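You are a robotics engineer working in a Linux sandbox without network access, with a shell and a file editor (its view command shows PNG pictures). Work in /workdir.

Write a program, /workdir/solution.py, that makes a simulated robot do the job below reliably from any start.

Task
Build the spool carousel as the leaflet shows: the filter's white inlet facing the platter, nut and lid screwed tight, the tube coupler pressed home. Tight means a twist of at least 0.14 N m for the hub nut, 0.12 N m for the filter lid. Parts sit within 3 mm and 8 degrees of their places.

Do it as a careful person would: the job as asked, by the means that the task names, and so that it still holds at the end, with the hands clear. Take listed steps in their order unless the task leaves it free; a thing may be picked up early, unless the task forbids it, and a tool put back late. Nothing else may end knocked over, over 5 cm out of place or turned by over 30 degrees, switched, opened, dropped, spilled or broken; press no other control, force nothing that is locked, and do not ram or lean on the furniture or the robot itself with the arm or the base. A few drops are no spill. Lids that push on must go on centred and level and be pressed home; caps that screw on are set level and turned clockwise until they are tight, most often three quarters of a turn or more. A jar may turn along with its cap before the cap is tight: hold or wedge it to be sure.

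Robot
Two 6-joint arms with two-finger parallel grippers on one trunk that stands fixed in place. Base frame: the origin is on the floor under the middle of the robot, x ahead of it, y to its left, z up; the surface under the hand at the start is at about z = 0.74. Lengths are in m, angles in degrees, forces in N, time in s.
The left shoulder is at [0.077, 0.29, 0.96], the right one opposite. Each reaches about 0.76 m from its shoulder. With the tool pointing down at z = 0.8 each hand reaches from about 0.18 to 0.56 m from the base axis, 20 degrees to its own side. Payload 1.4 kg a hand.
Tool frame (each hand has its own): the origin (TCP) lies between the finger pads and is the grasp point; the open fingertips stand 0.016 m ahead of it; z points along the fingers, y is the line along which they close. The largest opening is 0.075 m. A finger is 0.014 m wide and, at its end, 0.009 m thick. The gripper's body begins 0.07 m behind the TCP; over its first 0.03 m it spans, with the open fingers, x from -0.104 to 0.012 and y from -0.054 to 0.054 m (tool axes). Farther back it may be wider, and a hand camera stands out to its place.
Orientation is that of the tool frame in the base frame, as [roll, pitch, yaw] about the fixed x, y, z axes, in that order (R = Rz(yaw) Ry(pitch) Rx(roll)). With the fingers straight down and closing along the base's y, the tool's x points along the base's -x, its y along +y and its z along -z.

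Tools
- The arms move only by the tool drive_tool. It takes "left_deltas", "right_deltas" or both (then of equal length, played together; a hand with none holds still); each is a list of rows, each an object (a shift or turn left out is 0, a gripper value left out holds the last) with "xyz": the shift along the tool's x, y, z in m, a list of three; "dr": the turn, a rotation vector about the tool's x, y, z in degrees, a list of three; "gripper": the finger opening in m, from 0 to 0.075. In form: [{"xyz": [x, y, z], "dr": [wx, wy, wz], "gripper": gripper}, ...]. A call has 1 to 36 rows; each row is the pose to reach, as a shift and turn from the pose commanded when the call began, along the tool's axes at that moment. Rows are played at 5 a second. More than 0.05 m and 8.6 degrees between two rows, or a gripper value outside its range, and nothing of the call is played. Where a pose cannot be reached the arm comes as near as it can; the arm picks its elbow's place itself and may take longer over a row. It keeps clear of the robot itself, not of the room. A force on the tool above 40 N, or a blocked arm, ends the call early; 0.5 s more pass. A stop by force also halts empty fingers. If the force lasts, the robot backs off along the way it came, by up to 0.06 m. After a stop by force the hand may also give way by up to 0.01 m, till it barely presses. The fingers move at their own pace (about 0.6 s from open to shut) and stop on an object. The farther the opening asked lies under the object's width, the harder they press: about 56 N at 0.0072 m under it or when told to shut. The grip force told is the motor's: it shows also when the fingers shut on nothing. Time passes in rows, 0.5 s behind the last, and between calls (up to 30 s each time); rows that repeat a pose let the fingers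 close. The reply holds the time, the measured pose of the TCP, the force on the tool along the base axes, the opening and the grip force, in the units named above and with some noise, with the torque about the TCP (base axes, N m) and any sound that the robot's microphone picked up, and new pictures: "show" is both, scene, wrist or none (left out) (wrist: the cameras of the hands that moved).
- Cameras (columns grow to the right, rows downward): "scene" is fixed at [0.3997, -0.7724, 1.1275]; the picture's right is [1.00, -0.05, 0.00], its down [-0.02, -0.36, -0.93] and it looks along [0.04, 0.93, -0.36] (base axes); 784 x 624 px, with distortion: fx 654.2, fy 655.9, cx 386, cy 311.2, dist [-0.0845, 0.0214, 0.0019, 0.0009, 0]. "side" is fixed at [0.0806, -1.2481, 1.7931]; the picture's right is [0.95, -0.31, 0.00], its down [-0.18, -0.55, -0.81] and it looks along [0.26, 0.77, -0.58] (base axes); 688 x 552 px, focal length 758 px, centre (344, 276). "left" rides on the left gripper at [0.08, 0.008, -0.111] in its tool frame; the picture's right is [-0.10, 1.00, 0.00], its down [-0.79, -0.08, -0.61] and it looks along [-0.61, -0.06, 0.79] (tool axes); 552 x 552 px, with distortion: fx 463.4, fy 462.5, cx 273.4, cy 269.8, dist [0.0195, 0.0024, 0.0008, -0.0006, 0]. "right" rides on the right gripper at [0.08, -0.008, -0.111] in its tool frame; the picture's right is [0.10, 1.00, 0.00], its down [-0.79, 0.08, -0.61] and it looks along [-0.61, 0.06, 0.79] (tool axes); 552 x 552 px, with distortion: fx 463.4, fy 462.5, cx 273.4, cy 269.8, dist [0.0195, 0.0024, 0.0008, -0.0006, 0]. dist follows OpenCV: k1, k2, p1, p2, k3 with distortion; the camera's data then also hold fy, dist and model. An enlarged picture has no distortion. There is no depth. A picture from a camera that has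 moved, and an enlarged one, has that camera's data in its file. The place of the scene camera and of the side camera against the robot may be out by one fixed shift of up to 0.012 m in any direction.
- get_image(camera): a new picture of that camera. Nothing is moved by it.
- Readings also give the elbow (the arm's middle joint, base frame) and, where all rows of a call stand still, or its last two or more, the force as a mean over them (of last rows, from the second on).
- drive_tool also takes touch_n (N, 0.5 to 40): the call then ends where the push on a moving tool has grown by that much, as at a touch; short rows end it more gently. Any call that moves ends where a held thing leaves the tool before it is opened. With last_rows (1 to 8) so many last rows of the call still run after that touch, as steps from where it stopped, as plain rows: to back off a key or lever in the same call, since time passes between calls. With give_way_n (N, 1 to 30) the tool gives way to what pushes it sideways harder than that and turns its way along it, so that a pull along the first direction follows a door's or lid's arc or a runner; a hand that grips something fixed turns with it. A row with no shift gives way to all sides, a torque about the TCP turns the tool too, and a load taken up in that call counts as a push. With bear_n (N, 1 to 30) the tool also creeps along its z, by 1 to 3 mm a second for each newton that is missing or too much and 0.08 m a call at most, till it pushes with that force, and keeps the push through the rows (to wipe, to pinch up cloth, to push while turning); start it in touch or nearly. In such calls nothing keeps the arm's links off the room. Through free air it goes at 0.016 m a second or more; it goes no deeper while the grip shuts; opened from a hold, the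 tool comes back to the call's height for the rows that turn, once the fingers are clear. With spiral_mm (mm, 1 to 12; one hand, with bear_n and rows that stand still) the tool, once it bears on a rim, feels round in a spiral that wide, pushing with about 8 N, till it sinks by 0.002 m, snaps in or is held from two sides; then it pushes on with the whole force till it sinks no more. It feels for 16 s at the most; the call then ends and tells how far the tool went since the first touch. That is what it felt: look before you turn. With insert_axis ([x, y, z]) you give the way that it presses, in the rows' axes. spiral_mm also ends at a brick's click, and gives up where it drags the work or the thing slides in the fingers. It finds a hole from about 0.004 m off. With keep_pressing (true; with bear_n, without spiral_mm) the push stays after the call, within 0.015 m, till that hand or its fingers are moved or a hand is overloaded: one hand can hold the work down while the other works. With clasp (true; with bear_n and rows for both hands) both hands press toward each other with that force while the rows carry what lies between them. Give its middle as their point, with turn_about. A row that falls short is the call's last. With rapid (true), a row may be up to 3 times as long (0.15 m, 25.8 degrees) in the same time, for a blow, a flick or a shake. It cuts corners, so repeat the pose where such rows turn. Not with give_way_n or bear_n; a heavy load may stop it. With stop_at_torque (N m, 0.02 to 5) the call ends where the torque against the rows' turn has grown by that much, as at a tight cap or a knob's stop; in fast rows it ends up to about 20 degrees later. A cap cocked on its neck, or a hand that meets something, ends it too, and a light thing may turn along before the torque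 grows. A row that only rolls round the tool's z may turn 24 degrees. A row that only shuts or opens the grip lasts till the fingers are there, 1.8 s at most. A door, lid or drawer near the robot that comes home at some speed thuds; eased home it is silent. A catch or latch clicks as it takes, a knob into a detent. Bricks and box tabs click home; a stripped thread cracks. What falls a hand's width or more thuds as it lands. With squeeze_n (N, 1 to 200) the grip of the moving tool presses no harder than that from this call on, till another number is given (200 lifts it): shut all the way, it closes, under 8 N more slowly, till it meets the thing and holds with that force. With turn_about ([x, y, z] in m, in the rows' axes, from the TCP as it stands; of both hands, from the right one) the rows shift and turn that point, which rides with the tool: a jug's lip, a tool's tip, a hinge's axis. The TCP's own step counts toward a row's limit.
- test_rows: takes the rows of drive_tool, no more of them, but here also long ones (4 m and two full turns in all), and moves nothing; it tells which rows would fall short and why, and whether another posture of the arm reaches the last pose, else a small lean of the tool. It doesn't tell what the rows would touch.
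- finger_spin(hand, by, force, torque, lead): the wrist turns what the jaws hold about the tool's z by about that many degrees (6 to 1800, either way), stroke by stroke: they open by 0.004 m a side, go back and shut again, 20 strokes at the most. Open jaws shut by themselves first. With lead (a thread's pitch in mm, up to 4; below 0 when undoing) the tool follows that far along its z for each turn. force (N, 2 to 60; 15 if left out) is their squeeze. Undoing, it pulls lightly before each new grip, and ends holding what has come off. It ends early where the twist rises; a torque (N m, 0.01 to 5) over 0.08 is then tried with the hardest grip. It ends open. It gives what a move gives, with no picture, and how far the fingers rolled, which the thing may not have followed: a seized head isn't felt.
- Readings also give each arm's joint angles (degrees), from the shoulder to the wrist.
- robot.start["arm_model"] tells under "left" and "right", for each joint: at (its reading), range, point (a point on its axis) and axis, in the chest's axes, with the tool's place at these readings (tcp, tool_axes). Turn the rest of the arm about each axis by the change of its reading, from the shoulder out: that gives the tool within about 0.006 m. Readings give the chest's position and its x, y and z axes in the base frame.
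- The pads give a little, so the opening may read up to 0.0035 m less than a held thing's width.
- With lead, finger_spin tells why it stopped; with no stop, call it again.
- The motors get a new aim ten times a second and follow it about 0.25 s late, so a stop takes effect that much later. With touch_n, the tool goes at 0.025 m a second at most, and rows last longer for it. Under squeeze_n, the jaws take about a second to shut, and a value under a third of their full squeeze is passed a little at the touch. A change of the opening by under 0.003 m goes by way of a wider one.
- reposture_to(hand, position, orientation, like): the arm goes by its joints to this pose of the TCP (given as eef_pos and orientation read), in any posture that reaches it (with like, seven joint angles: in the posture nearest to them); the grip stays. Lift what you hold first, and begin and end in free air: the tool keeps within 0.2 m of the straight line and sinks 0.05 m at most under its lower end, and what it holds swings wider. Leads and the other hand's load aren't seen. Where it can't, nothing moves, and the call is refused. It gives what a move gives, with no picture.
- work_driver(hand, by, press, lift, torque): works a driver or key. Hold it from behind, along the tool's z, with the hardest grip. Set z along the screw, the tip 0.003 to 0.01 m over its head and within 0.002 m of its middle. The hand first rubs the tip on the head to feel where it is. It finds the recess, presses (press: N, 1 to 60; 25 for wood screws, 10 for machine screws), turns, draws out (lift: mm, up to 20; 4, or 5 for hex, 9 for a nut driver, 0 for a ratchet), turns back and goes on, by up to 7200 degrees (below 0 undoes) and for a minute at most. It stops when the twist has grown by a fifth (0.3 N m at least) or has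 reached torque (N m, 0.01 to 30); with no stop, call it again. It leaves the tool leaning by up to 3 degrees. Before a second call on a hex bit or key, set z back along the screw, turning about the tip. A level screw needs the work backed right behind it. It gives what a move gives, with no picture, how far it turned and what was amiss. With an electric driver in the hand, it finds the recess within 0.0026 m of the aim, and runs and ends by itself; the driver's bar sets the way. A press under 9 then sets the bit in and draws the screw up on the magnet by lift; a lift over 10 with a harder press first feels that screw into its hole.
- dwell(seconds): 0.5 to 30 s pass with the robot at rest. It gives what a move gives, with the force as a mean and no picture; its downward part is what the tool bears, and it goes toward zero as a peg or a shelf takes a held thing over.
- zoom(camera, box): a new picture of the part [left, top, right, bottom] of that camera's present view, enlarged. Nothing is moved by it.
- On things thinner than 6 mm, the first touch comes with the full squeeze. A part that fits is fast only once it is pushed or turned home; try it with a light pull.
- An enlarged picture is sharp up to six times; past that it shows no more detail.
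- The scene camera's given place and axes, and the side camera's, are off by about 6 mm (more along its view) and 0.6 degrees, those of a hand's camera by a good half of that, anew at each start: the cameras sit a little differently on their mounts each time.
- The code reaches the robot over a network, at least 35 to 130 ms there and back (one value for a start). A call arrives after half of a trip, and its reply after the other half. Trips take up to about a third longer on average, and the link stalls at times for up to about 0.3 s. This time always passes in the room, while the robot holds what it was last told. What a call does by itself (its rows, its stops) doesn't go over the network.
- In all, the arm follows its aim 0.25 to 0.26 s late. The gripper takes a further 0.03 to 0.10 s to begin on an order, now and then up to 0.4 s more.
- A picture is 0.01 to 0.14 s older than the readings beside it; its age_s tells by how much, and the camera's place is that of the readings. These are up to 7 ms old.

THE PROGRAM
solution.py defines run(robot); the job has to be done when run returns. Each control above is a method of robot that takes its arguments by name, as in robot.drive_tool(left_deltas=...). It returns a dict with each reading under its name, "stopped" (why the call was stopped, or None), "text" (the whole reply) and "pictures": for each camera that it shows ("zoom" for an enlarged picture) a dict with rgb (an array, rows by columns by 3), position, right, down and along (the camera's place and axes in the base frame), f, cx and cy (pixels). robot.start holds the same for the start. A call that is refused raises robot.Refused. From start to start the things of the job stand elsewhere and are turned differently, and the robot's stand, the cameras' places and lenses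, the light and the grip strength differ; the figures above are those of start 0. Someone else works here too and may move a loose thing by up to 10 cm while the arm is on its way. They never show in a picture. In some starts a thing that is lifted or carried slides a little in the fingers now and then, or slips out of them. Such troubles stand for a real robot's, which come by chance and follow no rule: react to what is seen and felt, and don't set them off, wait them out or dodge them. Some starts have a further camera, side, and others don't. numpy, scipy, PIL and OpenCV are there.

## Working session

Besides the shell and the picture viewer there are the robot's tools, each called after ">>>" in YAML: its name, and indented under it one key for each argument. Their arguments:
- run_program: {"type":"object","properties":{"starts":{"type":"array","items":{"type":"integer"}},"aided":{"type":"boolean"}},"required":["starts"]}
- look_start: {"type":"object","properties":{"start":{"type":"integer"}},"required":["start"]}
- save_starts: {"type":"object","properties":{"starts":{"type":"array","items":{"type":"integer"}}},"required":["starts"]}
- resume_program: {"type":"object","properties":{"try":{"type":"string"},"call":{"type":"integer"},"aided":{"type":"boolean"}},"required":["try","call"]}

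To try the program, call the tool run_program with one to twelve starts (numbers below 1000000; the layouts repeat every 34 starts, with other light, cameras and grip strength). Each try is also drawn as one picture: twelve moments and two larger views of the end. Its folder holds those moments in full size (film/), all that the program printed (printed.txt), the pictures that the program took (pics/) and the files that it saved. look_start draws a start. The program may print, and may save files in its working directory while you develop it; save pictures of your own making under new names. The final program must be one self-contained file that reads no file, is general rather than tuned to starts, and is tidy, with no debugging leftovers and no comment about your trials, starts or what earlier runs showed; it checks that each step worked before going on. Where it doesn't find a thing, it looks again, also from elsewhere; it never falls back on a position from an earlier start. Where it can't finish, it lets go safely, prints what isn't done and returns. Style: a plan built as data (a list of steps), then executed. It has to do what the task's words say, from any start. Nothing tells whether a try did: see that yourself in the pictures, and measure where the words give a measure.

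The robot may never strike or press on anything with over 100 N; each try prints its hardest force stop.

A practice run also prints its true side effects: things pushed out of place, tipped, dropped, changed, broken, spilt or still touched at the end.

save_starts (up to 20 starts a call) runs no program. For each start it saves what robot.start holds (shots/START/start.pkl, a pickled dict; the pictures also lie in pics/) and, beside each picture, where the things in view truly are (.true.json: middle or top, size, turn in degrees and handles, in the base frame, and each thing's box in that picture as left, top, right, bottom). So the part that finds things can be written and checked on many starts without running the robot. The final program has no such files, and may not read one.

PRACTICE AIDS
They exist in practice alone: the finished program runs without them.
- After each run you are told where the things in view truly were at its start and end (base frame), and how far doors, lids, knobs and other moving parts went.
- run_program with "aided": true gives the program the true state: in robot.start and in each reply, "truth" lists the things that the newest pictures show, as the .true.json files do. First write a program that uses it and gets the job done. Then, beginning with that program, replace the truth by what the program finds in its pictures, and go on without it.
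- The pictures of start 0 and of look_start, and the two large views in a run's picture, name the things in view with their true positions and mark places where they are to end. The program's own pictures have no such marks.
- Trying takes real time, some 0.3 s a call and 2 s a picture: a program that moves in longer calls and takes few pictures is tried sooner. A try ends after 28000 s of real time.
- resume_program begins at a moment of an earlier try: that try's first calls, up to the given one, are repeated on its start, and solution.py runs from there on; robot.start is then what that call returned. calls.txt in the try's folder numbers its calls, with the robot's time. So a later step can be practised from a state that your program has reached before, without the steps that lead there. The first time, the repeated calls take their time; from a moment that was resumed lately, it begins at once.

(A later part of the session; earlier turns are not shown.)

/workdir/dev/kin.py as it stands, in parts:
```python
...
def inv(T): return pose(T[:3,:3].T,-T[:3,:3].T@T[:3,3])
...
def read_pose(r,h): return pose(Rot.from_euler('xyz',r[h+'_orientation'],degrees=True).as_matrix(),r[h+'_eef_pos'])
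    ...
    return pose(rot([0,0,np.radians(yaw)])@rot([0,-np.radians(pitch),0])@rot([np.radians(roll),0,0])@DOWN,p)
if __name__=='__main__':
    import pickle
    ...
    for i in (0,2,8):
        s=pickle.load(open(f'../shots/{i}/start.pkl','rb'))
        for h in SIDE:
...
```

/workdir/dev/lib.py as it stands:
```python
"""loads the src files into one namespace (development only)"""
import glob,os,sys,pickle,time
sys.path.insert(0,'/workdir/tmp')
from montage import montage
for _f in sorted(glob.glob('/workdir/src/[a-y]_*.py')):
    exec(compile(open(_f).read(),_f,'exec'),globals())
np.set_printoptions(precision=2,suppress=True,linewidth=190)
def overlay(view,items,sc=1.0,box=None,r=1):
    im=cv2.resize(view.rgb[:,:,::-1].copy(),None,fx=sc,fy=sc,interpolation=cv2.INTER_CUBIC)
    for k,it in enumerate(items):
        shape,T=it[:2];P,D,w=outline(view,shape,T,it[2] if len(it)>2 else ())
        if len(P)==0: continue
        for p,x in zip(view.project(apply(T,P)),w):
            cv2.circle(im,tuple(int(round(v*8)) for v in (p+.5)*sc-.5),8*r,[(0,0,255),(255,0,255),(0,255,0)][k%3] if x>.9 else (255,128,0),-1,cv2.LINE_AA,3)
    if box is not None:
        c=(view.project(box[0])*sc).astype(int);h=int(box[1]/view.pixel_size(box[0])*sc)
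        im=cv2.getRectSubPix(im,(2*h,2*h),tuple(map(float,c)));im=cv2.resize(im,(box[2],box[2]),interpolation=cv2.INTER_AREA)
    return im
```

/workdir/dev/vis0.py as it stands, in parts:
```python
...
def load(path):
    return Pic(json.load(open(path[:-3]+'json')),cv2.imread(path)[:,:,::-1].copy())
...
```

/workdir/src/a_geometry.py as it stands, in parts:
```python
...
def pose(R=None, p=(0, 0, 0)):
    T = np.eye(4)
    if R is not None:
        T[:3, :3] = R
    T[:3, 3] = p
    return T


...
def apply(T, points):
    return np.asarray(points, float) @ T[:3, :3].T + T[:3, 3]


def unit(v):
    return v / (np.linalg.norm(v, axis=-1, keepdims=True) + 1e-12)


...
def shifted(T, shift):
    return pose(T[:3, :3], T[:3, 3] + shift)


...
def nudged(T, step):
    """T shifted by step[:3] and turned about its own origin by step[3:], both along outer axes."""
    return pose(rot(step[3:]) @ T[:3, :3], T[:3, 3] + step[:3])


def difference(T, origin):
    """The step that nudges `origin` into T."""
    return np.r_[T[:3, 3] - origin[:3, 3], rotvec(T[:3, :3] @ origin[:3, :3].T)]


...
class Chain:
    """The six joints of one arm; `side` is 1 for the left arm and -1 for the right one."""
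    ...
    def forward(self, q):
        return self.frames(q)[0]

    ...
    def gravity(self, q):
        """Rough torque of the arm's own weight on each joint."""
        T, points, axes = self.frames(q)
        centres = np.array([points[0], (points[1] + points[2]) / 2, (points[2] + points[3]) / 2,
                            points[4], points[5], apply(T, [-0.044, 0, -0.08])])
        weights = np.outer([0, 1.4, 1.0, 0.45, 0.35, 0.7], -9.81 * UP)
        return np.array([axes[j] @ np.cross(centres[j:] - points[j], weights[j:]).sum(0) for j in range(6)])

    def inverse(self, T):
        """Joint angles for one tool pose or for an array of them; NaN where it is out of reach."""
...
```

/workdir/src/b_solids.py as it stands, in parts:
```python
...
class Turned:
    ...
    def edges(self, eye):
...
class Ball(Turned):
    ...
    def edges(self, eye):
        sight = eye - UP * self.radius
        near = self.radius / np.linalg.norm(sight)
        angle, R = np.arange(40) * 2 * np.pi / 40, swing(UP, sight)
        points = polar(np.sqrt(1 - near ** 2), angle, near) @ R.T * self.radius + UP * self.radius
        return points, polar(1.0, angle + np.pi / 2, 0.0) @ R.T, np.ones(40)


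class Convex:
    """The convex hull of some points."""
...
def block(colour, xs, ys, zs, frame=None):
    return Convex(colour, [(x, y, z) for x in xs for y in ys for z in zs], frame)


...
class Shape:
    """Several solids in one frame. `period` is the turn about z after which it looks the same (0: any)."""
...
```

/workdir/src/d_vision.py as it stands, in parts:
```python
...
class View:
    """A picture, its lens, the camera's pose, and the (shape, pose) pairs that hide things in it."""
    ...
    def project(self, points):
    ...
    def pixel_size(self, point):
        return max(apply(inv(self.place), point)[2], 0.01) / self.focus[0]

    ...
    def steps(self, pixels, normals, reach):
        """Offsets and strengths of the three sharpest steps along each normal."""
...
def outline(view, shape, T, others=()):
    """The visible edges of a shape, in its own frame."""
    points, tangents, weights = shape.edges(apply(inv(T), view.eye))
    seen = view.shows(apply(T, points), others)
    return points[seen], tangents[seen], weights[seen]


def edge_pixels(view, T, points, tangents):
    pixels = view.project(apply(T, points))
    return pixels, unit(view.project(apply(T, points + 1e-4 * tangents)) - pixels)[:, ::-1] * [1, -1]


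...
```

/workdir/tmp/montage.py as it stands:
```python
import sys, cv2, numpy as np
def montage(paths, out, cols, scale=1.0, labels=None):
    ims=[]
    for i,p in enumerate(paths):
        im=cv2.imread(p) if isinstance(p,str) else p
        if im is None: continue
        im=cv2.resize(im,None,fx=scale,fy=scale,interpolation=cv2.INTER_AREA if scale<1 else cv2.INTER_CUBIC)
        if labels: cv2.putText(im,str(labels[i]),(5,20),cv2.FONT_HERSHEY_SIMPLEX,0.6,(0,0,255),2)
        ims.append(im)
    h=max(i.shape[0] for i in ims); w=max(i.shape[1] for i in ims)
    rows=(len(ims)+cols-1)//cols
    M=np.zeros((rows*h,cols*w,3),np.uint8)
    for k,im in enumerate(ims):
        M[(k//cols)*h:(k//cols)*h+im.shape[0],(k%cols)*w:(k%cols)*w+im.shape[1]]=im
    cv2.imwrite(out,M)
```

```bash
cd /workdir/dev && cat > cal4.py <<'E'
from lib import *
R=pickle.load(open('cal3.pkl','rb'))
c=Chain(1);B,O=R['009']
D=[]
for o in O:
    cam=B@inv(o['f'].pose)@o['v'].told;T=cam@inv(o['X']);D.append(np.r_[c.inverse(T)-o['q'],o['qc']-o['q'],o['q']-O[0]['q']]/DEG)
D=np.array(D);D[:,:6]-=D[:,:6].mean(0);print(D)
def fitm(c,B,O,use,show=False):
    def parts(x): return x[:6],x[6:12],x[12:18],x[18:24],x[24:30]
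    G=[c.gravity(o['q']) for o in O];W=[np.linalg.cholesky(np.linalg.inv(np.linalg.inv(o['f'].info)*.25+np.diag([.1e-3**2]*3+[(.02*DEG)**2]*3))).T for o in O]
    def res(x,raw=False):
        off,m,g,b,l=parts(x);r=[]
        for o,gr,w in zip(O,G,W):
            lag=o['qc']-o['q'];dq=off+('g' in use)*g*gr+('b' in use)*b*np.tanh(lag/(.1*DEG))+('l' in use)*l*lag
            cam=c.forward(o['q']+dq)@o['X']@pose(rot(m[3:]),m[:3])
            e=difference(o['v'].told@inv(cam)@B,o['f'].pose);r.append(e*[1e3,1e3,1e3,57,57,57] if raw else w@e)
        if raw: return np.array(r)
        return np.r_[np.ravel(r),off/.04,m[:3]/.003,m[3:]/.007,g/np.array([1,.003,.003,.01,.01,.01]),b/.005,l/.5]
    s=least_squares(res,np.zeros(30),x_scale=.01);x=s.x;off,m,g,b,l=parts(x)
    print(use,'cost %.0f'%s.cost,'rms',np.sqrt((res(x,1)**2).mean(0)),'off',off/DEG,'m',m[:3]*1e3,m[3:]/DEG,'\n     g',g/DEG,'b',b/DEG,'l',l)
    if show: print(np.sqrt(np.diag(np.linalg.inv(s.jac.T@s.jac)))[:12]*([57]*6+[1e3]*3+[57]*3))
for nm,s,B,O in(('10L',1,B,[o for k in('006','009') for o in R[k][1] if o['h']=='left']),('0L',1,R['005'][0],[o for o in R['005'][1] if o['h']=='left']),('0R',-1,R['005'][0],[o for o in R['005'][1] if o['h']=='right'])):
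    O=[o for o in O if o['f'].share>.7 and o['f'].seen>100];print(nm,len(O))
    for use in('','g','gb','gl','gbl'): fitm(Chain(s),B,O,use,use=='gb')
E
python3 cal4.py
```

```text
[[-0.09 -0.02 -0.01 -0.11 -0.04 -0.04  0.23  1.01 -0.62  0.2   0.24  0.33  0.    0.    0.    0.    0.    0.  ]
 [ 0.1  -0.09  0.09 -0.19  0.12  0.07  0.13  0.6  -0.2  -0.21 -0.03  0.05 -0.1   0.01 -0.02  0.01 -0.    0.  ]
 [ 0.27  0.18 -0.21  0.35  0.06  0.02 -0.29 -0.54  0.56 -0.68 -0.6  -0.19 -2.48 -4.45  4.82 -5.12 -3.35 -3.68]
 [-0.09 -0.11  0.13 -0.06 -0.07 -0.07  0.47  1.22 -0.87  0.4   0.42  0.67 -1.74 -3.21  3.25 -3.2  -2.28 -2.44]
 [-0.01  0.03 -0.03  0.1  -0.05 -0.09  0.2   0.27  0.11 -0.43 -0.14  0.14 -1.87 -3.06  3.07 -3.17 -2.28 -2.47]
 [-0.03  0.01  0.05  0.02 -0.02 -0.03  0.36  0.55 -0.25 -0.24  0.17  0.48 -1.83 -2.94  3.03 -2.96 -2.31 -2.53]
 [-0.08  0.05 -0.08  0.09 -0.08 -0.06  0.32  0.54 -0.49  0.17  0.34  0.46 -1.49 -2.33  2.67 -2.77 -2.05 -2.09]
 [ 0.07  0.01 -0.04  0.05  0.12  0.14  0.22  0.35 -0.27 -0.06  0.2   0.32 -1.49 -2.34  2.65 -2.75 -2.05 -2.09]
 [-0.04 -0.05  0.05 -0.13 -0.03  0.01  0.53  0.61 -0.69  0.62  0.67  0.53 -1.04 -1.1   1.57 -1.92 -1.48 -1.24]
 [ 0.   -0.04  0.05 -0.11  0.03  0.08  0.23  0.16 -0.2   0.17  0.21  0.13 -1.   -1.15  1.58 -1.97 -1.37 -1.2 ]
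 [-0.    0.03 -0.01 -0.02 -0.    0.    0.16 -0.16  0.14 -0.13  0.1   0.   -1.08 -1.12  1.54 -1.97 -1.46 -1.28]
 [-0.09  0.    0.    0.01 -0.04 -0.02  0.29  0.3  -0.33  0.36  0.35  0.23 -0.96 -1.09  1.51 -1.96 -1.37 -1.15]]
10L 22
 cost 2840 rms [0.87 0.75 1.   0.23 0.26 0.2 ] off [-1.13  0.38  0.66 -0.01 -0.18 -0.18] m [ 3.61  5.07 -1.22] [ 0.44 -0.28  0.06] 
     g [0. 0. 0. 0. 0. 0.] b [0. 0. 0. 0. 0. 0.] l [0. 0. 0. 0. 0. 0.]
g cost 1613 rms [0.62 0.58 0.52 0.25 0.2  0.21] off [-1.08  1.11 -0.32  0.92 -0.11 -0.08] m [3.78 2.38 0.37] [ 0.04 -0.32  0.07] 
     g [ 0.   -0.06  0.03  0.41 -1.6   0.  ] b [0. 0. 0. 0. 0. 0.] l [0. 0. 0. 0. 0. 0.]
gb cost 1433 rms [0.63 0.57 0.51 0.24 0.2  0.18] off [-1.07  1.21 -0.56  0.88 -0.06  0.01] m [ 3.93  2.42 -0.1 ] [ 0.04 -0.43  0.13] 
     g [ 0.   -0.06  0.07  0.3  -1.17  0.  ] b [-0.05 -0.01  0.04 -0.01 -0.    0.03] l [0. 0. 0. 0. 0. 0.]
[0.02 0.07 0.08 0.05 0.02 0.38 0.82 0.17 0.2  0.03 0.23 0.3 ]
gl cost 1340 rms [0.5  0.49 0.45 0.27 0.19 0.2 ] off [-1.11  1.03 -0.41  0.91 -0.06 -0.14] m [3.33 2.56 0.7 ] [ 0.07 -0.29 -0.01] 
     g [-0.   -0.06  0.06  0.31 -2.14  0.  ] b [-0. -0.  0. -0. -0.  0.] l [ 0.07 -0.06  0.01 -0.04 -0.04 -0.07]
gbl cost 958 rms [0.47 0.41 0.44 0.26 0.19 0.13] off [-1.05  1.19 -0.74  0.83 -0.08 -0.23] m [3.15 2.95 0.31] [ 0.06 -0.26 -0.02] 
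     g [-0.   -0.07  0.15  0.24 -1.4  -0.  ] b [-0.18  0.04  0.02 -0.03 -0.04  0.06] l [ 0.19 -0.09 -0.    0.02 -0.02 -0.09]
0L 12
 cost 687 rms [0.53 0.58 0.34 0.13 0.15 0.18] off [ 0.69 -0.42  1.07 -1.11  1.83  2.78] m [-1.76  0.07 -3.86] [-0.18  0.03 -0.06] 
     g [0. 0. 0. 0. 0. 0.] b [0. 0. 0. 0. 0. 0.] l [0. 0. 0. 0. 0. 0.]
g cost 623 rms [0.47 0.56 0.25 0.13 0.14 0.18] off [ 0.69 -1.18  0.62 -0.76  1.79  2.75] m [-1.92 -1.77 -1.42] [-0.21  0.08 -0.05] 
     g [-0.    0.05  0.04  0.56  0.68  0.  ] b [0. 0. 0. 0. 0. 0.] l [0. 0. 0. 0. 0. 0.]
gb cost 162 rms [0.25 0.18 0.22 0.15 0.16 0.09] off [ 0.58 -1.26  0.2  -0.79  1.63  2.84] m [-2.18 -1.09 -1.48] [-0.27 -0.    0.19] 
     g [0.   0.05 0.15 0.4  1.06 0.  ] b [-0.15 -0.03 -0.01 -0.03 -0.08 -0.08] l [0. 0. 0. 0. 0. 0.]
[0.02 0.11 0.19 0.07 0.04 0.38 0.85 0.27 0.33 0.03 0.23 0.3 ]
gl cost 231 rms [0.32 0.26 0.23 0.13 0.16 0.1 ] off [ 0.62 -1.22  0.47 -0.74  1.73  2.8 ] m [-2.17 -1.31 -1.46] [-0.24 -0.04  0.09] 
     g [-0.    0.05  0.08  0.44  0.84  0.  ] b [-0. -0.  0. -0. -0. -0.] l [-0.51  0.    0.04 -0.02 -0.18 -0.21]
gbl cost 145 rms [0.23 0.21 0.21 0.15 0.16 0.09] off [ 0.58 -1.24  0.22 -0.75  1.63  2.84] m [-2.11 -1.13 -1.47] [-0.28  0.    0.18] 
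     g [ 0.    0.05  0.14  0.38  1.14 -0.  ] b [-0.19 -0.11 -0.05 -0.05 -0.08 -0.06] l [ 0.18  0.12  0.08  0.05  0.03 -0.02]
0R 10
 cost 876 rms [0.8  0.81 0.54 0.17 0.16 0.19] off [-0.37 -0.37  1.21  0.1   0.53  3.06] m [ 0.14 -5.02  4.64] [0.01 0.01 0.17] 
     g [0. 0. 0. 0. 0. 0.] b [0. 0. 0. 0. 0. 0.] l [0. 0. 0. 0. 0. 0.]
g cost 863 rms [0.8  0.8  0.54 0.18 0.16 0.19] off [-0.38 -0.31  2.57  0.16  0.51  3.03] m [ 0.28 -5.59  5.32] [ 0.01 -0.02  0.16] 
     g [-0.   -0.01 -0.28  0.33  0.43  0.  ] b [0. 0. 0. 0. 0. 0.] l [0. 0. 0. 0. 0. 0.]
gb cost 297 rms [0.46 0.45 0.29 0.15 0.14 0.12] off [-0.39 -1.26 -0.75  0.18  0.47  2.99] m [ 0.6  -4.88  5.24] [-0.07 -0.06  0.19] 
     g [-0.    0.07  0.4  -0.12  1.15 -0.  ] b [-0.14 -0.07 -0.    0.07 -0.05  0.01] l [0. 0. 0. 0. 0. 0.]
[0.02 0.17 0.39 0.08 0.04 0.38 0.84 0.31 0.4  0.03 0.23 0.3 ]
gl cost 254 rms [0.46 0.36 0.3  0.13 0.11 0.13] off [-0.32 -1.27 -1.08 -0.01  0.54  3.05] m [ 0.33 -4.2   4.35] [-0.05 -0.01  0.2 ] 
     g [-0.    0.07  0.5  -0.36  0.56  0.  ] b [ 0.  0. -0.  0. -0. -0.] l [-0.56 -0.1  -0.09  0.02 -0.13  0.05]
gbl cost 238 rms [0.39 0.39 0.3  0.14 0.11 0.14] off [-0.28 -1.25 -1.59 -0.05  0.6   3.1 ] m [ 0.12 -3.96  4.26] [-0.03  0.04  0.21] 
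     g [ 0.    0.07  0.61 -0.45  0.59  0.  ] b [ 0.02  0.09  0.07  0.02 -0.05 -0.07] l [-0.65 -0.2  -0.22 -0.08 -0.02  0.2 ]
```

```bash
cd /workdir/dev && python3 - <<'E'
from lib import *
L=pickle.load(open('../runs/009_start10/log.pkl','rb'))
F=[e for e in L if e[1].get('tag')=='finger']
ims=[cv2.LUT(list(e[2]['pictures'].values())[0]['rgb'][:,:,::-1].copy(),(255*(np.arange(256)/255)**.55).astype(np.uint8)) for e in F]
print([e[2]['right_grip_width'] for e in F])
H=[cv2.LUT(list(e[2]['pictures'].values())[0]['rgb'][:,:,::-1].copy(),(255*(np.arange(256)/255)**.55).astype(np.uint8)) for e in L if e[1].get('tag')=='hand']
montage([cv2.resize(ims[i][200:],None,fx=1.7,fy=1.7,interpolation=cv2.INTER_CUBIC) for i in(0,2,4)]+[H[0]],'../tmp/a.png',2)
E
```

```text
[0.0747, 0.0547, 0.0348, 0.0148, 0.0]
```

View /workdir/tmp/a.png

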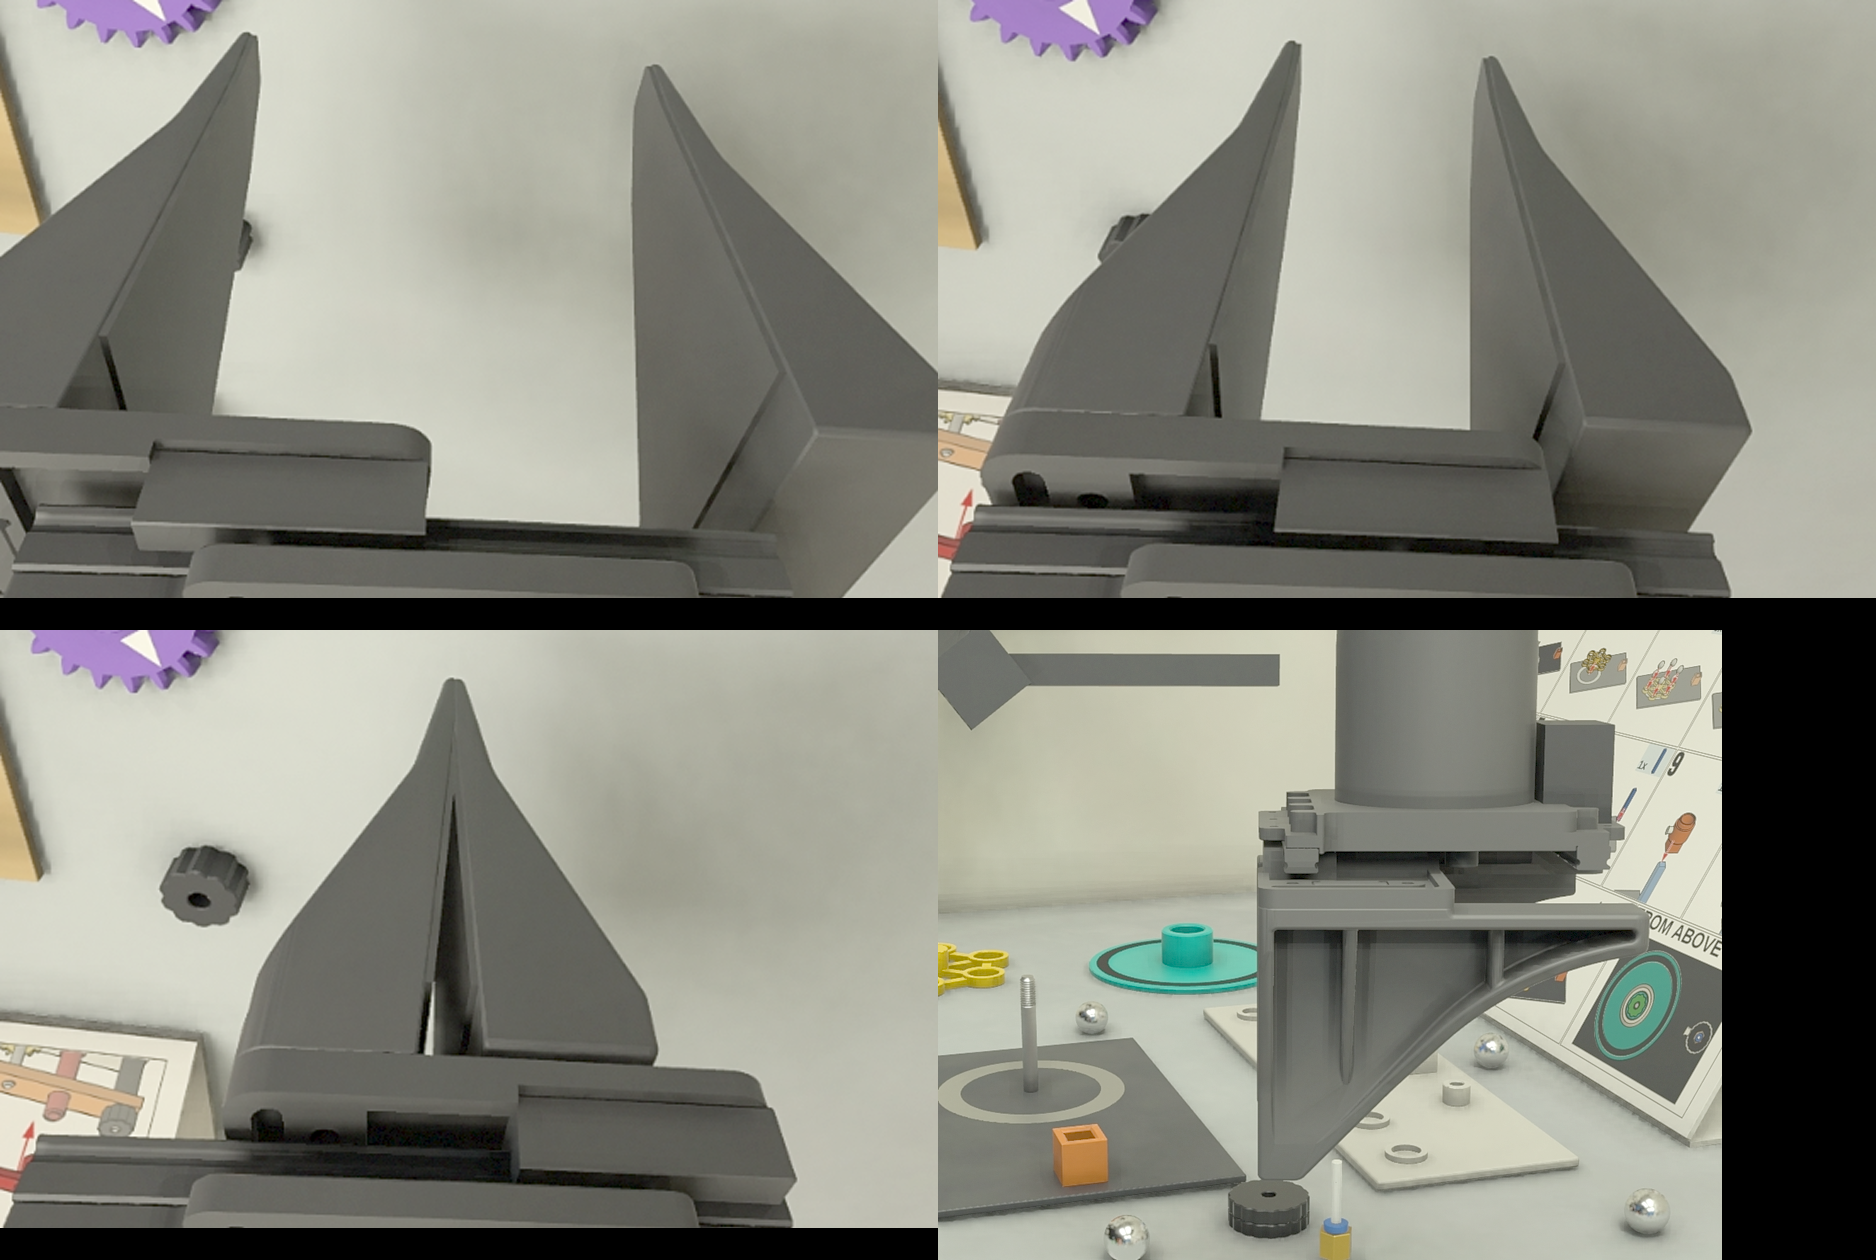

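```bash
cd /workdir/dev && cat > bundle.py <<'E'
from lib import *
from scipy.spatial import cKDTree
def bundle(build,D,free,groups,its=(2,1.5,1,.7,.5,.35,.25,.2,.2),sd=2.0,hook=None):
    """groups: dict(pose,prior,spread,views=[(view,key)]); build(D,key)->Shape; widths in mm"""
    D0=dict(D)
    for wd in its:
        keys={k for g in groups for _,k in g['views']}
        S0={k:build(D,k) for k in keys};S1={k:[build({**D,n:D[n]+.03},k) for n in free] for k in keys}
        H=np.diag([1/sd**2]*len(free)).astype(float);b=np.array([(D0[n]-D[n])/sd**2 for n in free]);M=[];allr=[]
        for g in groups:
            T=g['pose'];A=np.diag(1/np.square(g['spread']));a=A@difference(g['prior'],T);Bm=np.zeros((6,len(free)))
            for v,k in g['views']:
                P,Tg,w=outline(v,S0[k],T,g.get('others',()))
                if len(P)<6: continue
                size=v.pixel_size(apply(T,P.mean(0)));W=max(wd*MM/size,.8);uv,n=edge_pixels(v,T,P,Tg)
                off,st=v.steps(uv,n,np.ceil(2*W));me=np.where(st>2,np.minimum(st,15),0)*np.exp(-.5*(off/W)**2);j=np.arange(len(P)),me.argmax(1)
                r=off[j];wt=w*np.clip((st[j]-2)/5,0,1)/(1+(r/(.5*W))**2)**2/(.35*W)**2*min(1,100/w.sum())
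                J=np.array([((v.project(apply(nudged(T,e*1e-5),P))-uv)*n).sum(1)/1e-5 for e in np.eye(6)]).T;JG=[];eye=apply(inv(T),v.eye)
                for s in S1[k]:
                    Q=np.vstack([apply(x.frame,x.edges(apply(inv(x.frame),eye))[0]) for x in s.solids]);d,i=cKDTree(Q).query(P)
                    JG.append(((v.project(apply(T,Q[i]))-uv)*n).sum(1)/.03*(d<.1*MM))
                JG=np.array(JG).T.reshape(len(P),-1)
                A=A+J.T@(J*wt[:,None]);a=a+J.T@(wt*r);Bm+=J.T@(JG*wt[:,None]);H+=JG.T@(JG*wt[:,None]);b+=JG.T@(wt*r);allr+=list(abs(r*size*1e3)[(st[j]>4)&(w>.9)])
            Ai=np.linalg.inv(A);H-=Bm.T@Ai@Bm;b-=Bm.T@Ai@a;M.append((Ai,Bm,a))
        d=np.linalg.solve(H,b)
        for n,x in zip(free,d): D[n]+=float(x)
        for g,(Ai,Bm,a) in zip(groups,M): g['pose']=nudged(g['pose'],Ai@(a-Bm@d))
    print('med %.3f p80 %.3f'%(np.median(allr),np.percentile(allr,80)),', '.join('%s=%.2f(%.2f)'%(n,D[n],s) for n,s in zip(free,np.sqrt(np.diag(np.linalg.inv(H))))))
    return D
E
cat > finger.py <<'E'
from bundle import *
import kin
F=dict(a=6.,a0=5.,b=5.,t0=1.8,zk=-5.,tk=6.,yk=0.,zr=-50.,tr=24.,yr=2.5,xd=-60.,zd=-38.,yd=2.,xk=-24.,zt=16.)
def fingers(D,w):
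    d=type('D',(),D);S=[]
    for s in(-1,1):
        tip=[(d.a0,0,d.zt),(d.a0,d.t0,d.zt),(-d.b,0,d.zt),(-d.b,d.t0,d.zt)];knee=[(d.a,d.yk,d.zk),(d.a,d.tk,d.zk),(d.xk,d.yk,d.zk),(d.xk,d.tk,d.zk)]
        root=[(d.a,d.yr,d.zr),(d.a,d.tr,d.zr),(d.xd,d.yd,d.zd),(d.xd,d.tr*.7,d.zd)]
        S+=[Convex('dark',[(x,s*(w*500+y),z) for x,y,z in P]) for P in(tip+knee,knee+root)]
    return Shape(S)
RAIL=Shape([block('dark',(-104,12),(-70,70),(-100,-45))])
def groups():
    G=[]
    for run in('006','009'):
        L=pickle.load(open(f'../runs/{run}_start10/log.pkl','rb'))
        for h in('left','right'):
            vs=[]
            for e in L:
                if e[1].get('tag')=='finger' and h in e[2]['pictures']:
                    v=View(e[2]['pictures'][h]);v.place=inv(kin.read_pose(e[2],h))@v.told;v.blockers=[(RAIL,np.eye(4))];vs.append((v,e[2][h+'_grip_width']))
            if vs: G.append(dict(name='10'+h,views=[x for x in vs if x[1]>.01],pose=np.eye(4),prior=np.eye(4),spread=[.003]*3+[.006]*3))
    for i in range(0,34):
        s=pickle.load(open(f'../shots/{i}/start.pkl','rb'))
        for h in('left','right'):
            v=View(s['pictures'][h]);v.place=inv(kin.read_pose(s,h))@v.told;v.blockers=[(RAIL,np.eye(4))]
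            G.append(dict(name=str(i)+h,views=[(v,.0748)],pose=np.eye(4),prior=np.eye(4),spread=[.003]*3+[.006]*3))
    return G
if __name__=='__main__':
    G=groups();ims=[]
    for g in G:
        v,w=g['views'][0];sh=fingers(F,w);best=None
        for k in(-.005,0,.005):
            T=shifted(np.eye(4),v.place[:3,2]*k);P,Tg,wt=outline(v,sh,T);uv,n=edge_pixels(v,T,P,Tg)
            gx,gy=[cv2.Sobel(cv2.GaussianBlur(v.image.mean(2),(0,0),2),-1,*d)/8 for d in((1,0),(0,1))]
            for du in range(-40,41,2):
                for dv in range(-40,41,2):
                    u=np.clip(uv+[du,dv],0,551).astype(int);s=(np.minimum(abs(gx[u[:,1],u[:,0]]*n[:,0]+gy[u[:,1],u[:,0]]*n[:,1]),8)*wt).sum()
                    if best is None or s>best[0]: best=(s,shifted(T,v.place[:3,:3]@[du,dv,0]*v.pixel_size(np.array([0,0,-.01]))))
        g['pose']=best[1]
    D=bundle(fingers,dict(F),[k for k in F if k not in('zt','zr','zd')],G,its=(2,2,1.5,1,.7,.5,.35,.3))
    X=np.array([difference(g['pose'],np.eye(4)) for g in G])*[1e3,1e3,1e3,57,57,57]
    print(X[:6],X.mean(0),X.std(0))
    pickle.dump((D,[g['pose'] for g in G]),open('finger.pkl','wb'))
    montage([overlay(g['views'][k][0],[(fingers(D,g['views'][k][1]),g['pose'])],1.7)[350:] for g,k in((G[0],0),(G[0],2),(G[2],0),(G[2],3),(G[8],0),(G[9],0))],'../tmp/a.png',2)
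E
time python3 finger.py
```

```text
med 0.101 p80 0.330 a=6.27(0.33), a0=5.81(0.33), b=5.19(0.34), t0=3.61(0.02), zk=-0.71(0.09), tk=3.66(0.04), yk=0.07(0.02), tr=22.87(0.05), yr=3.16(0.03), xd=-56.02(1.13), yd=3.50(0.26), xk=-19.91(0.34)
[[ 1.62 -3.45  1.78  0.04 -0.13  0.14]
 [-6.91 -1.11  1.    0.31 -0.27 -0.1 ]
 [-6.23 -1.58  1.05  0.28 -0.24  0.09]
 [-0.77  2.68  2.45  0.05  0.02  0.15]
 [-0.19  0.28 -7.84  0.07  0.01  0.24]
 [ 2.69 -0.99 -1.44  0.19  0.08 -0.1 ]] [ 0.29 -0.24 -1.24  0.1   0.05  0.05] [3.29 2.18 3.29 0.2  0.15 0.2 ]
real	1m11.514s
user	1m9.937s
sys	0m1.405s
```

View /workdir/tmp/a.png

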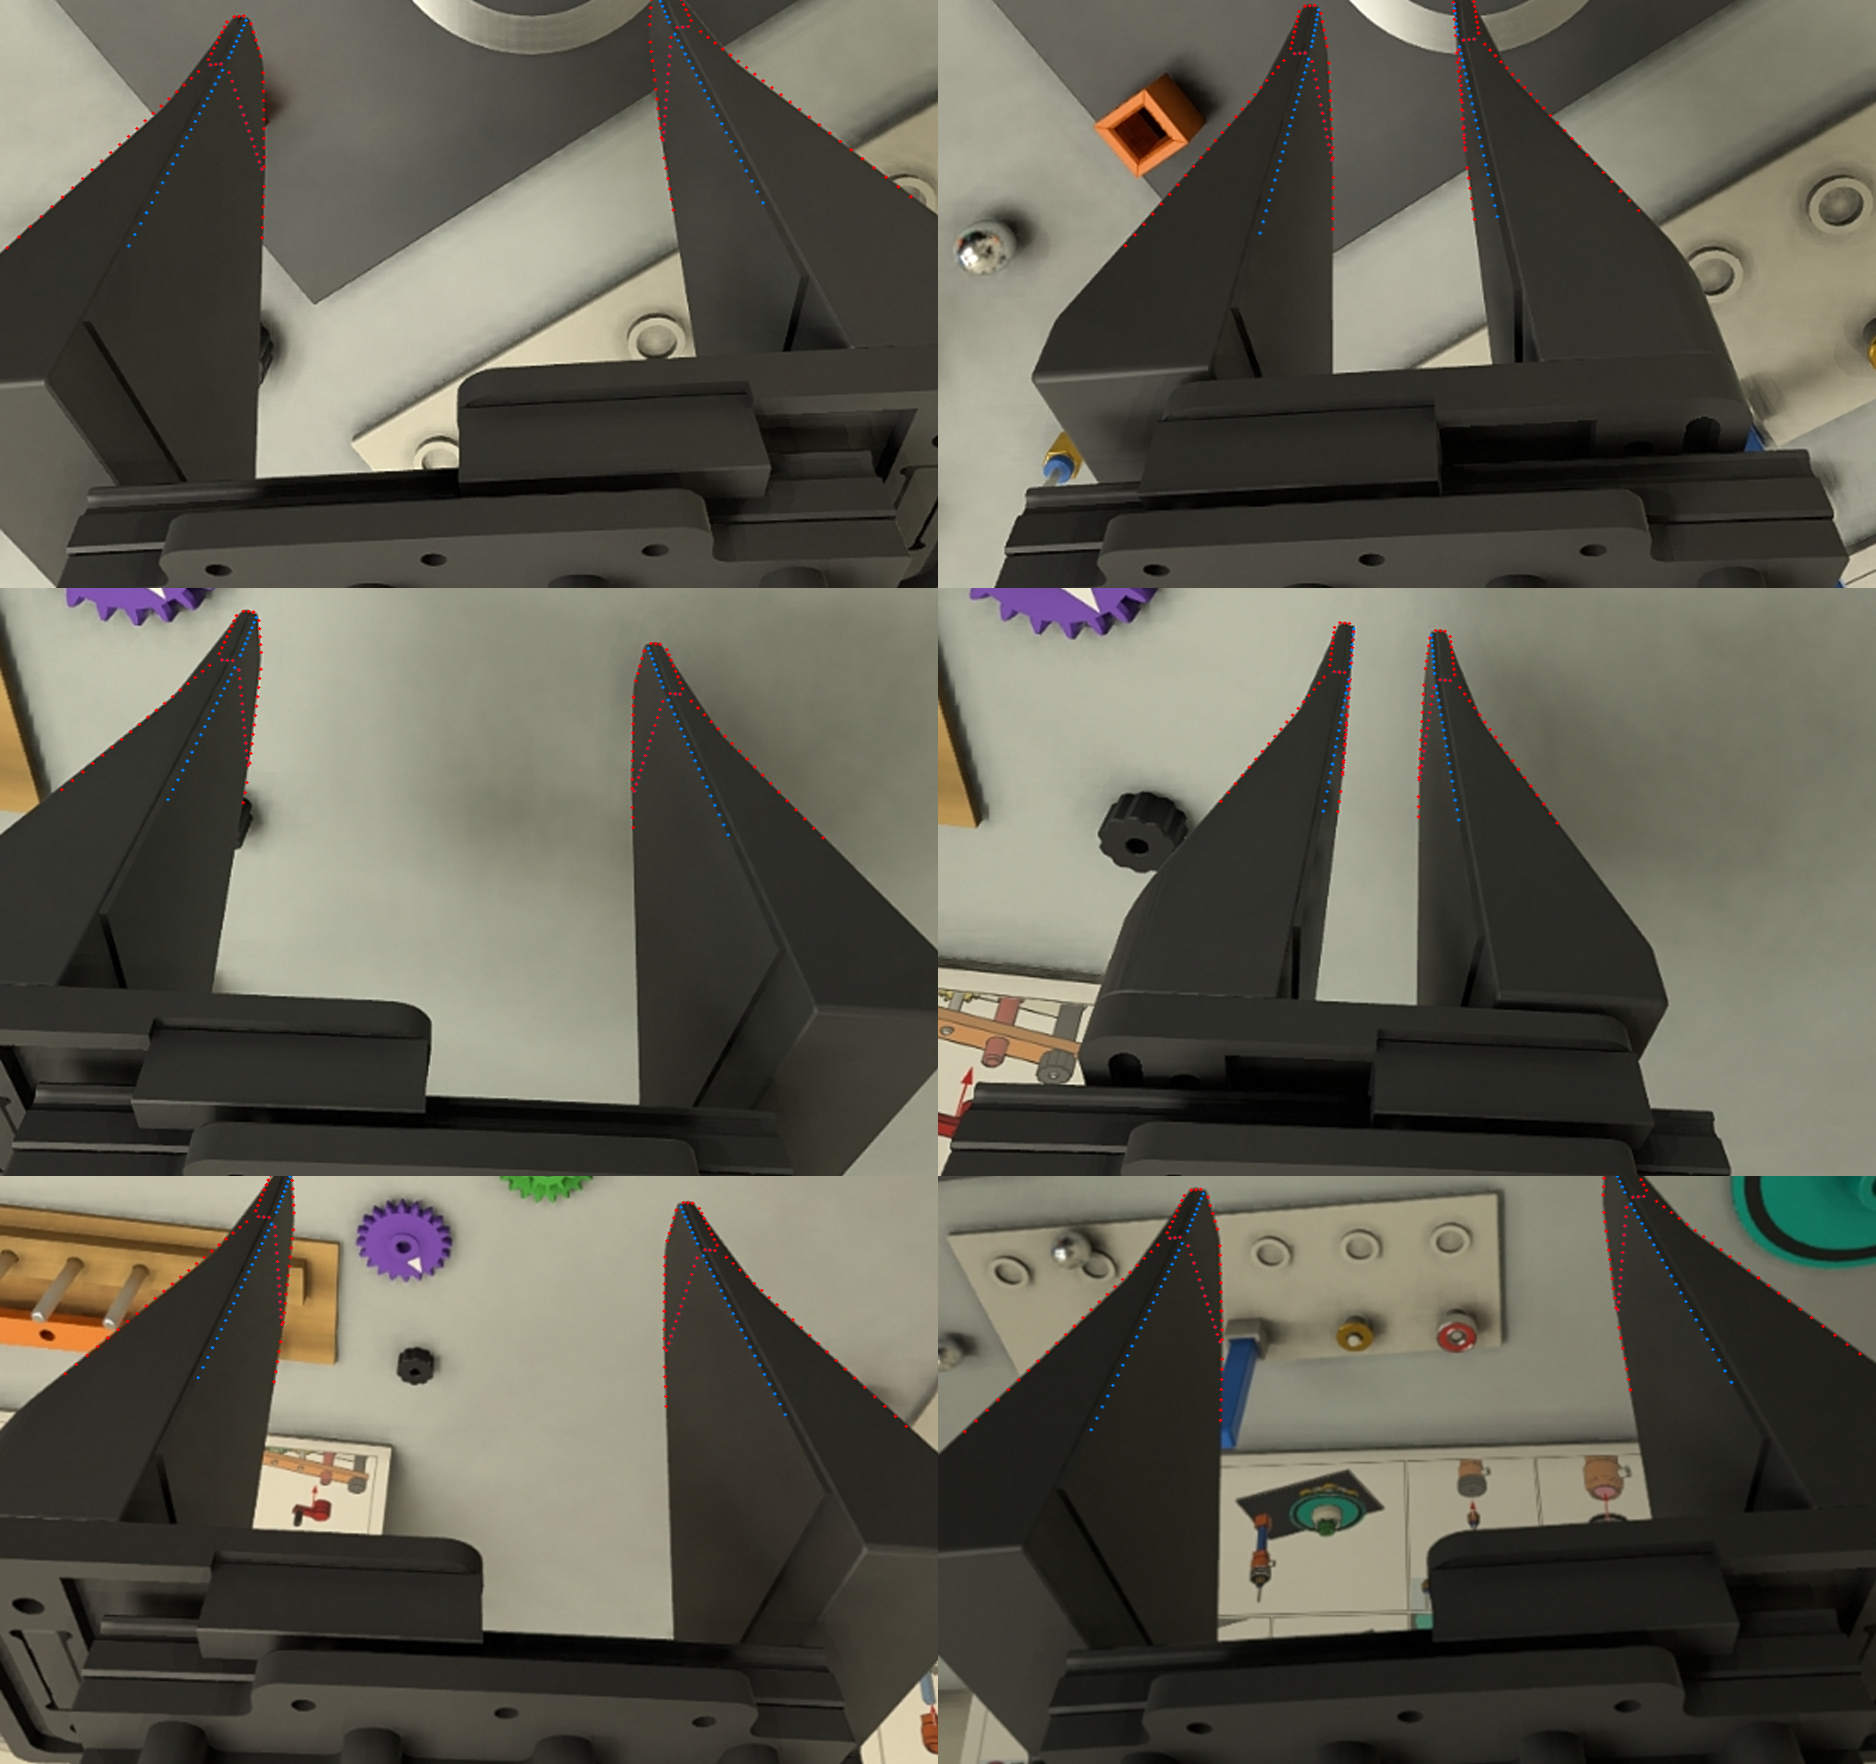

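```bash
cd /workdir/dev && cat > finger2.py <<'E'
from finger import *
V=dict(a0=(5.5,1.8,16),a1=(6.3,5.2,-8),a2=(6.3,20,-44),b0=(5.5,0,16),b1=(-5,0,16),b2=(-30,1,-12),b3=(-50,2.5,-31))
F={k+c:float(x) for k,v in V.items() for c,x in zip('xyz',v)}
class Wire:
    def __init__(s,D,w):
        P=[];T=[];s.frame=np.eye(4);s.solids=[s];s.middle=np.zeros(3)
        for a,b,n in(('a0','a1',12),('a1','a2',20),('b0','b1',5),('b1','b2',14),('b2','b3',10)):
            for sg in(-1,1):
                A,B=[np.array([D[k+'x'],sg*(w*500+D[k+'y']),D[k+'z']])*MM for k in(a,b)]
                P.append(A+np.outer(np.linspace(.15,.85,n),B-A));T.append(np.tile(unit(B-A),(n,1)))
        s.e=np.vstack(P),np.vstack(T),np.ones(sum(map(len,P)))
    def edges(s,eye): return s.e
if __name__=='__main__':
    G=groups();_,P=pickle.load(open('finger.pkl','rb'))
    for g,p in zip(G,P):
        g['pose']=p;g['views']=[x for x in g['views'] if x[1]>.03]
        for v,w in g['views']: v.blockers=[]
    free=[k for k in F if k not in('a0z','b0z','b1z','a2z','b3z','b0y','b1y','b0x')]
    D=bundle(Wire,dict(F),free,G,its=(1.5,1.5,1,1,.7,.5,.35,.3,.2,.2,.2),sd=3)
    X=np.array([difference(g['pose'],np.eye(4)) for g in G])*[1e3,1e3,1e3,57,57,57]
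    print(X[:6],X.mean(0),X.std(0))
    pickle.dump((D,[g['pose'] for g in G]),open('finger2.pkl','wb'))
    montage([overlay(g['views'][k][0],[(Wire(D,g['views'][k][1]),g['pose'])],2.4)[460:1000] for g,k in((G[0],0),(G[2],0),(G[2],2),(G[9],0))],'../tmp/a.png',1,.8)
E
time python3 finger2.py
```

```text
med 0.018 p80 0.045 a0x=6.04(0.35), a0y=2.62(0.05), a1x=6.12(0.35), a1y=7.34(0.04), a1z=-11.05(0.09), a2x=6.33(0.36), a2y=20.92(0.12), b1x=-4.86(0.34), b2x=-17.55(0.37), b2y=0.05(0.03), b2z=2.18(0.17), b3x=-47.50(0.40), b3y=2.08(0.05)
[[ 1.47 -3.52  1.81 -0.01 -0.1   0.02]
 [-6.88 -1.1   0.98  0.32 -0.31 -0.08]
 [-6.12 -1.6   0.86  0.38 -0.33  0.17]
 [-0.8   2.72  2.48  0.11  0.08  0.23]
 [-0.27  0.3  -7.76  0.11 -0.22  0.3 ]
 [ 2.67 -0.99 -1.42  0.2   0.11 -0.09]] [ 0.22 -0.23 -1.25  0.13 -0.    0.08] [3.3  2.19 3.32 0.21 0.19 0.21]
real	0m15.123s
user	0m14.237s
sys	0m1.033s
```

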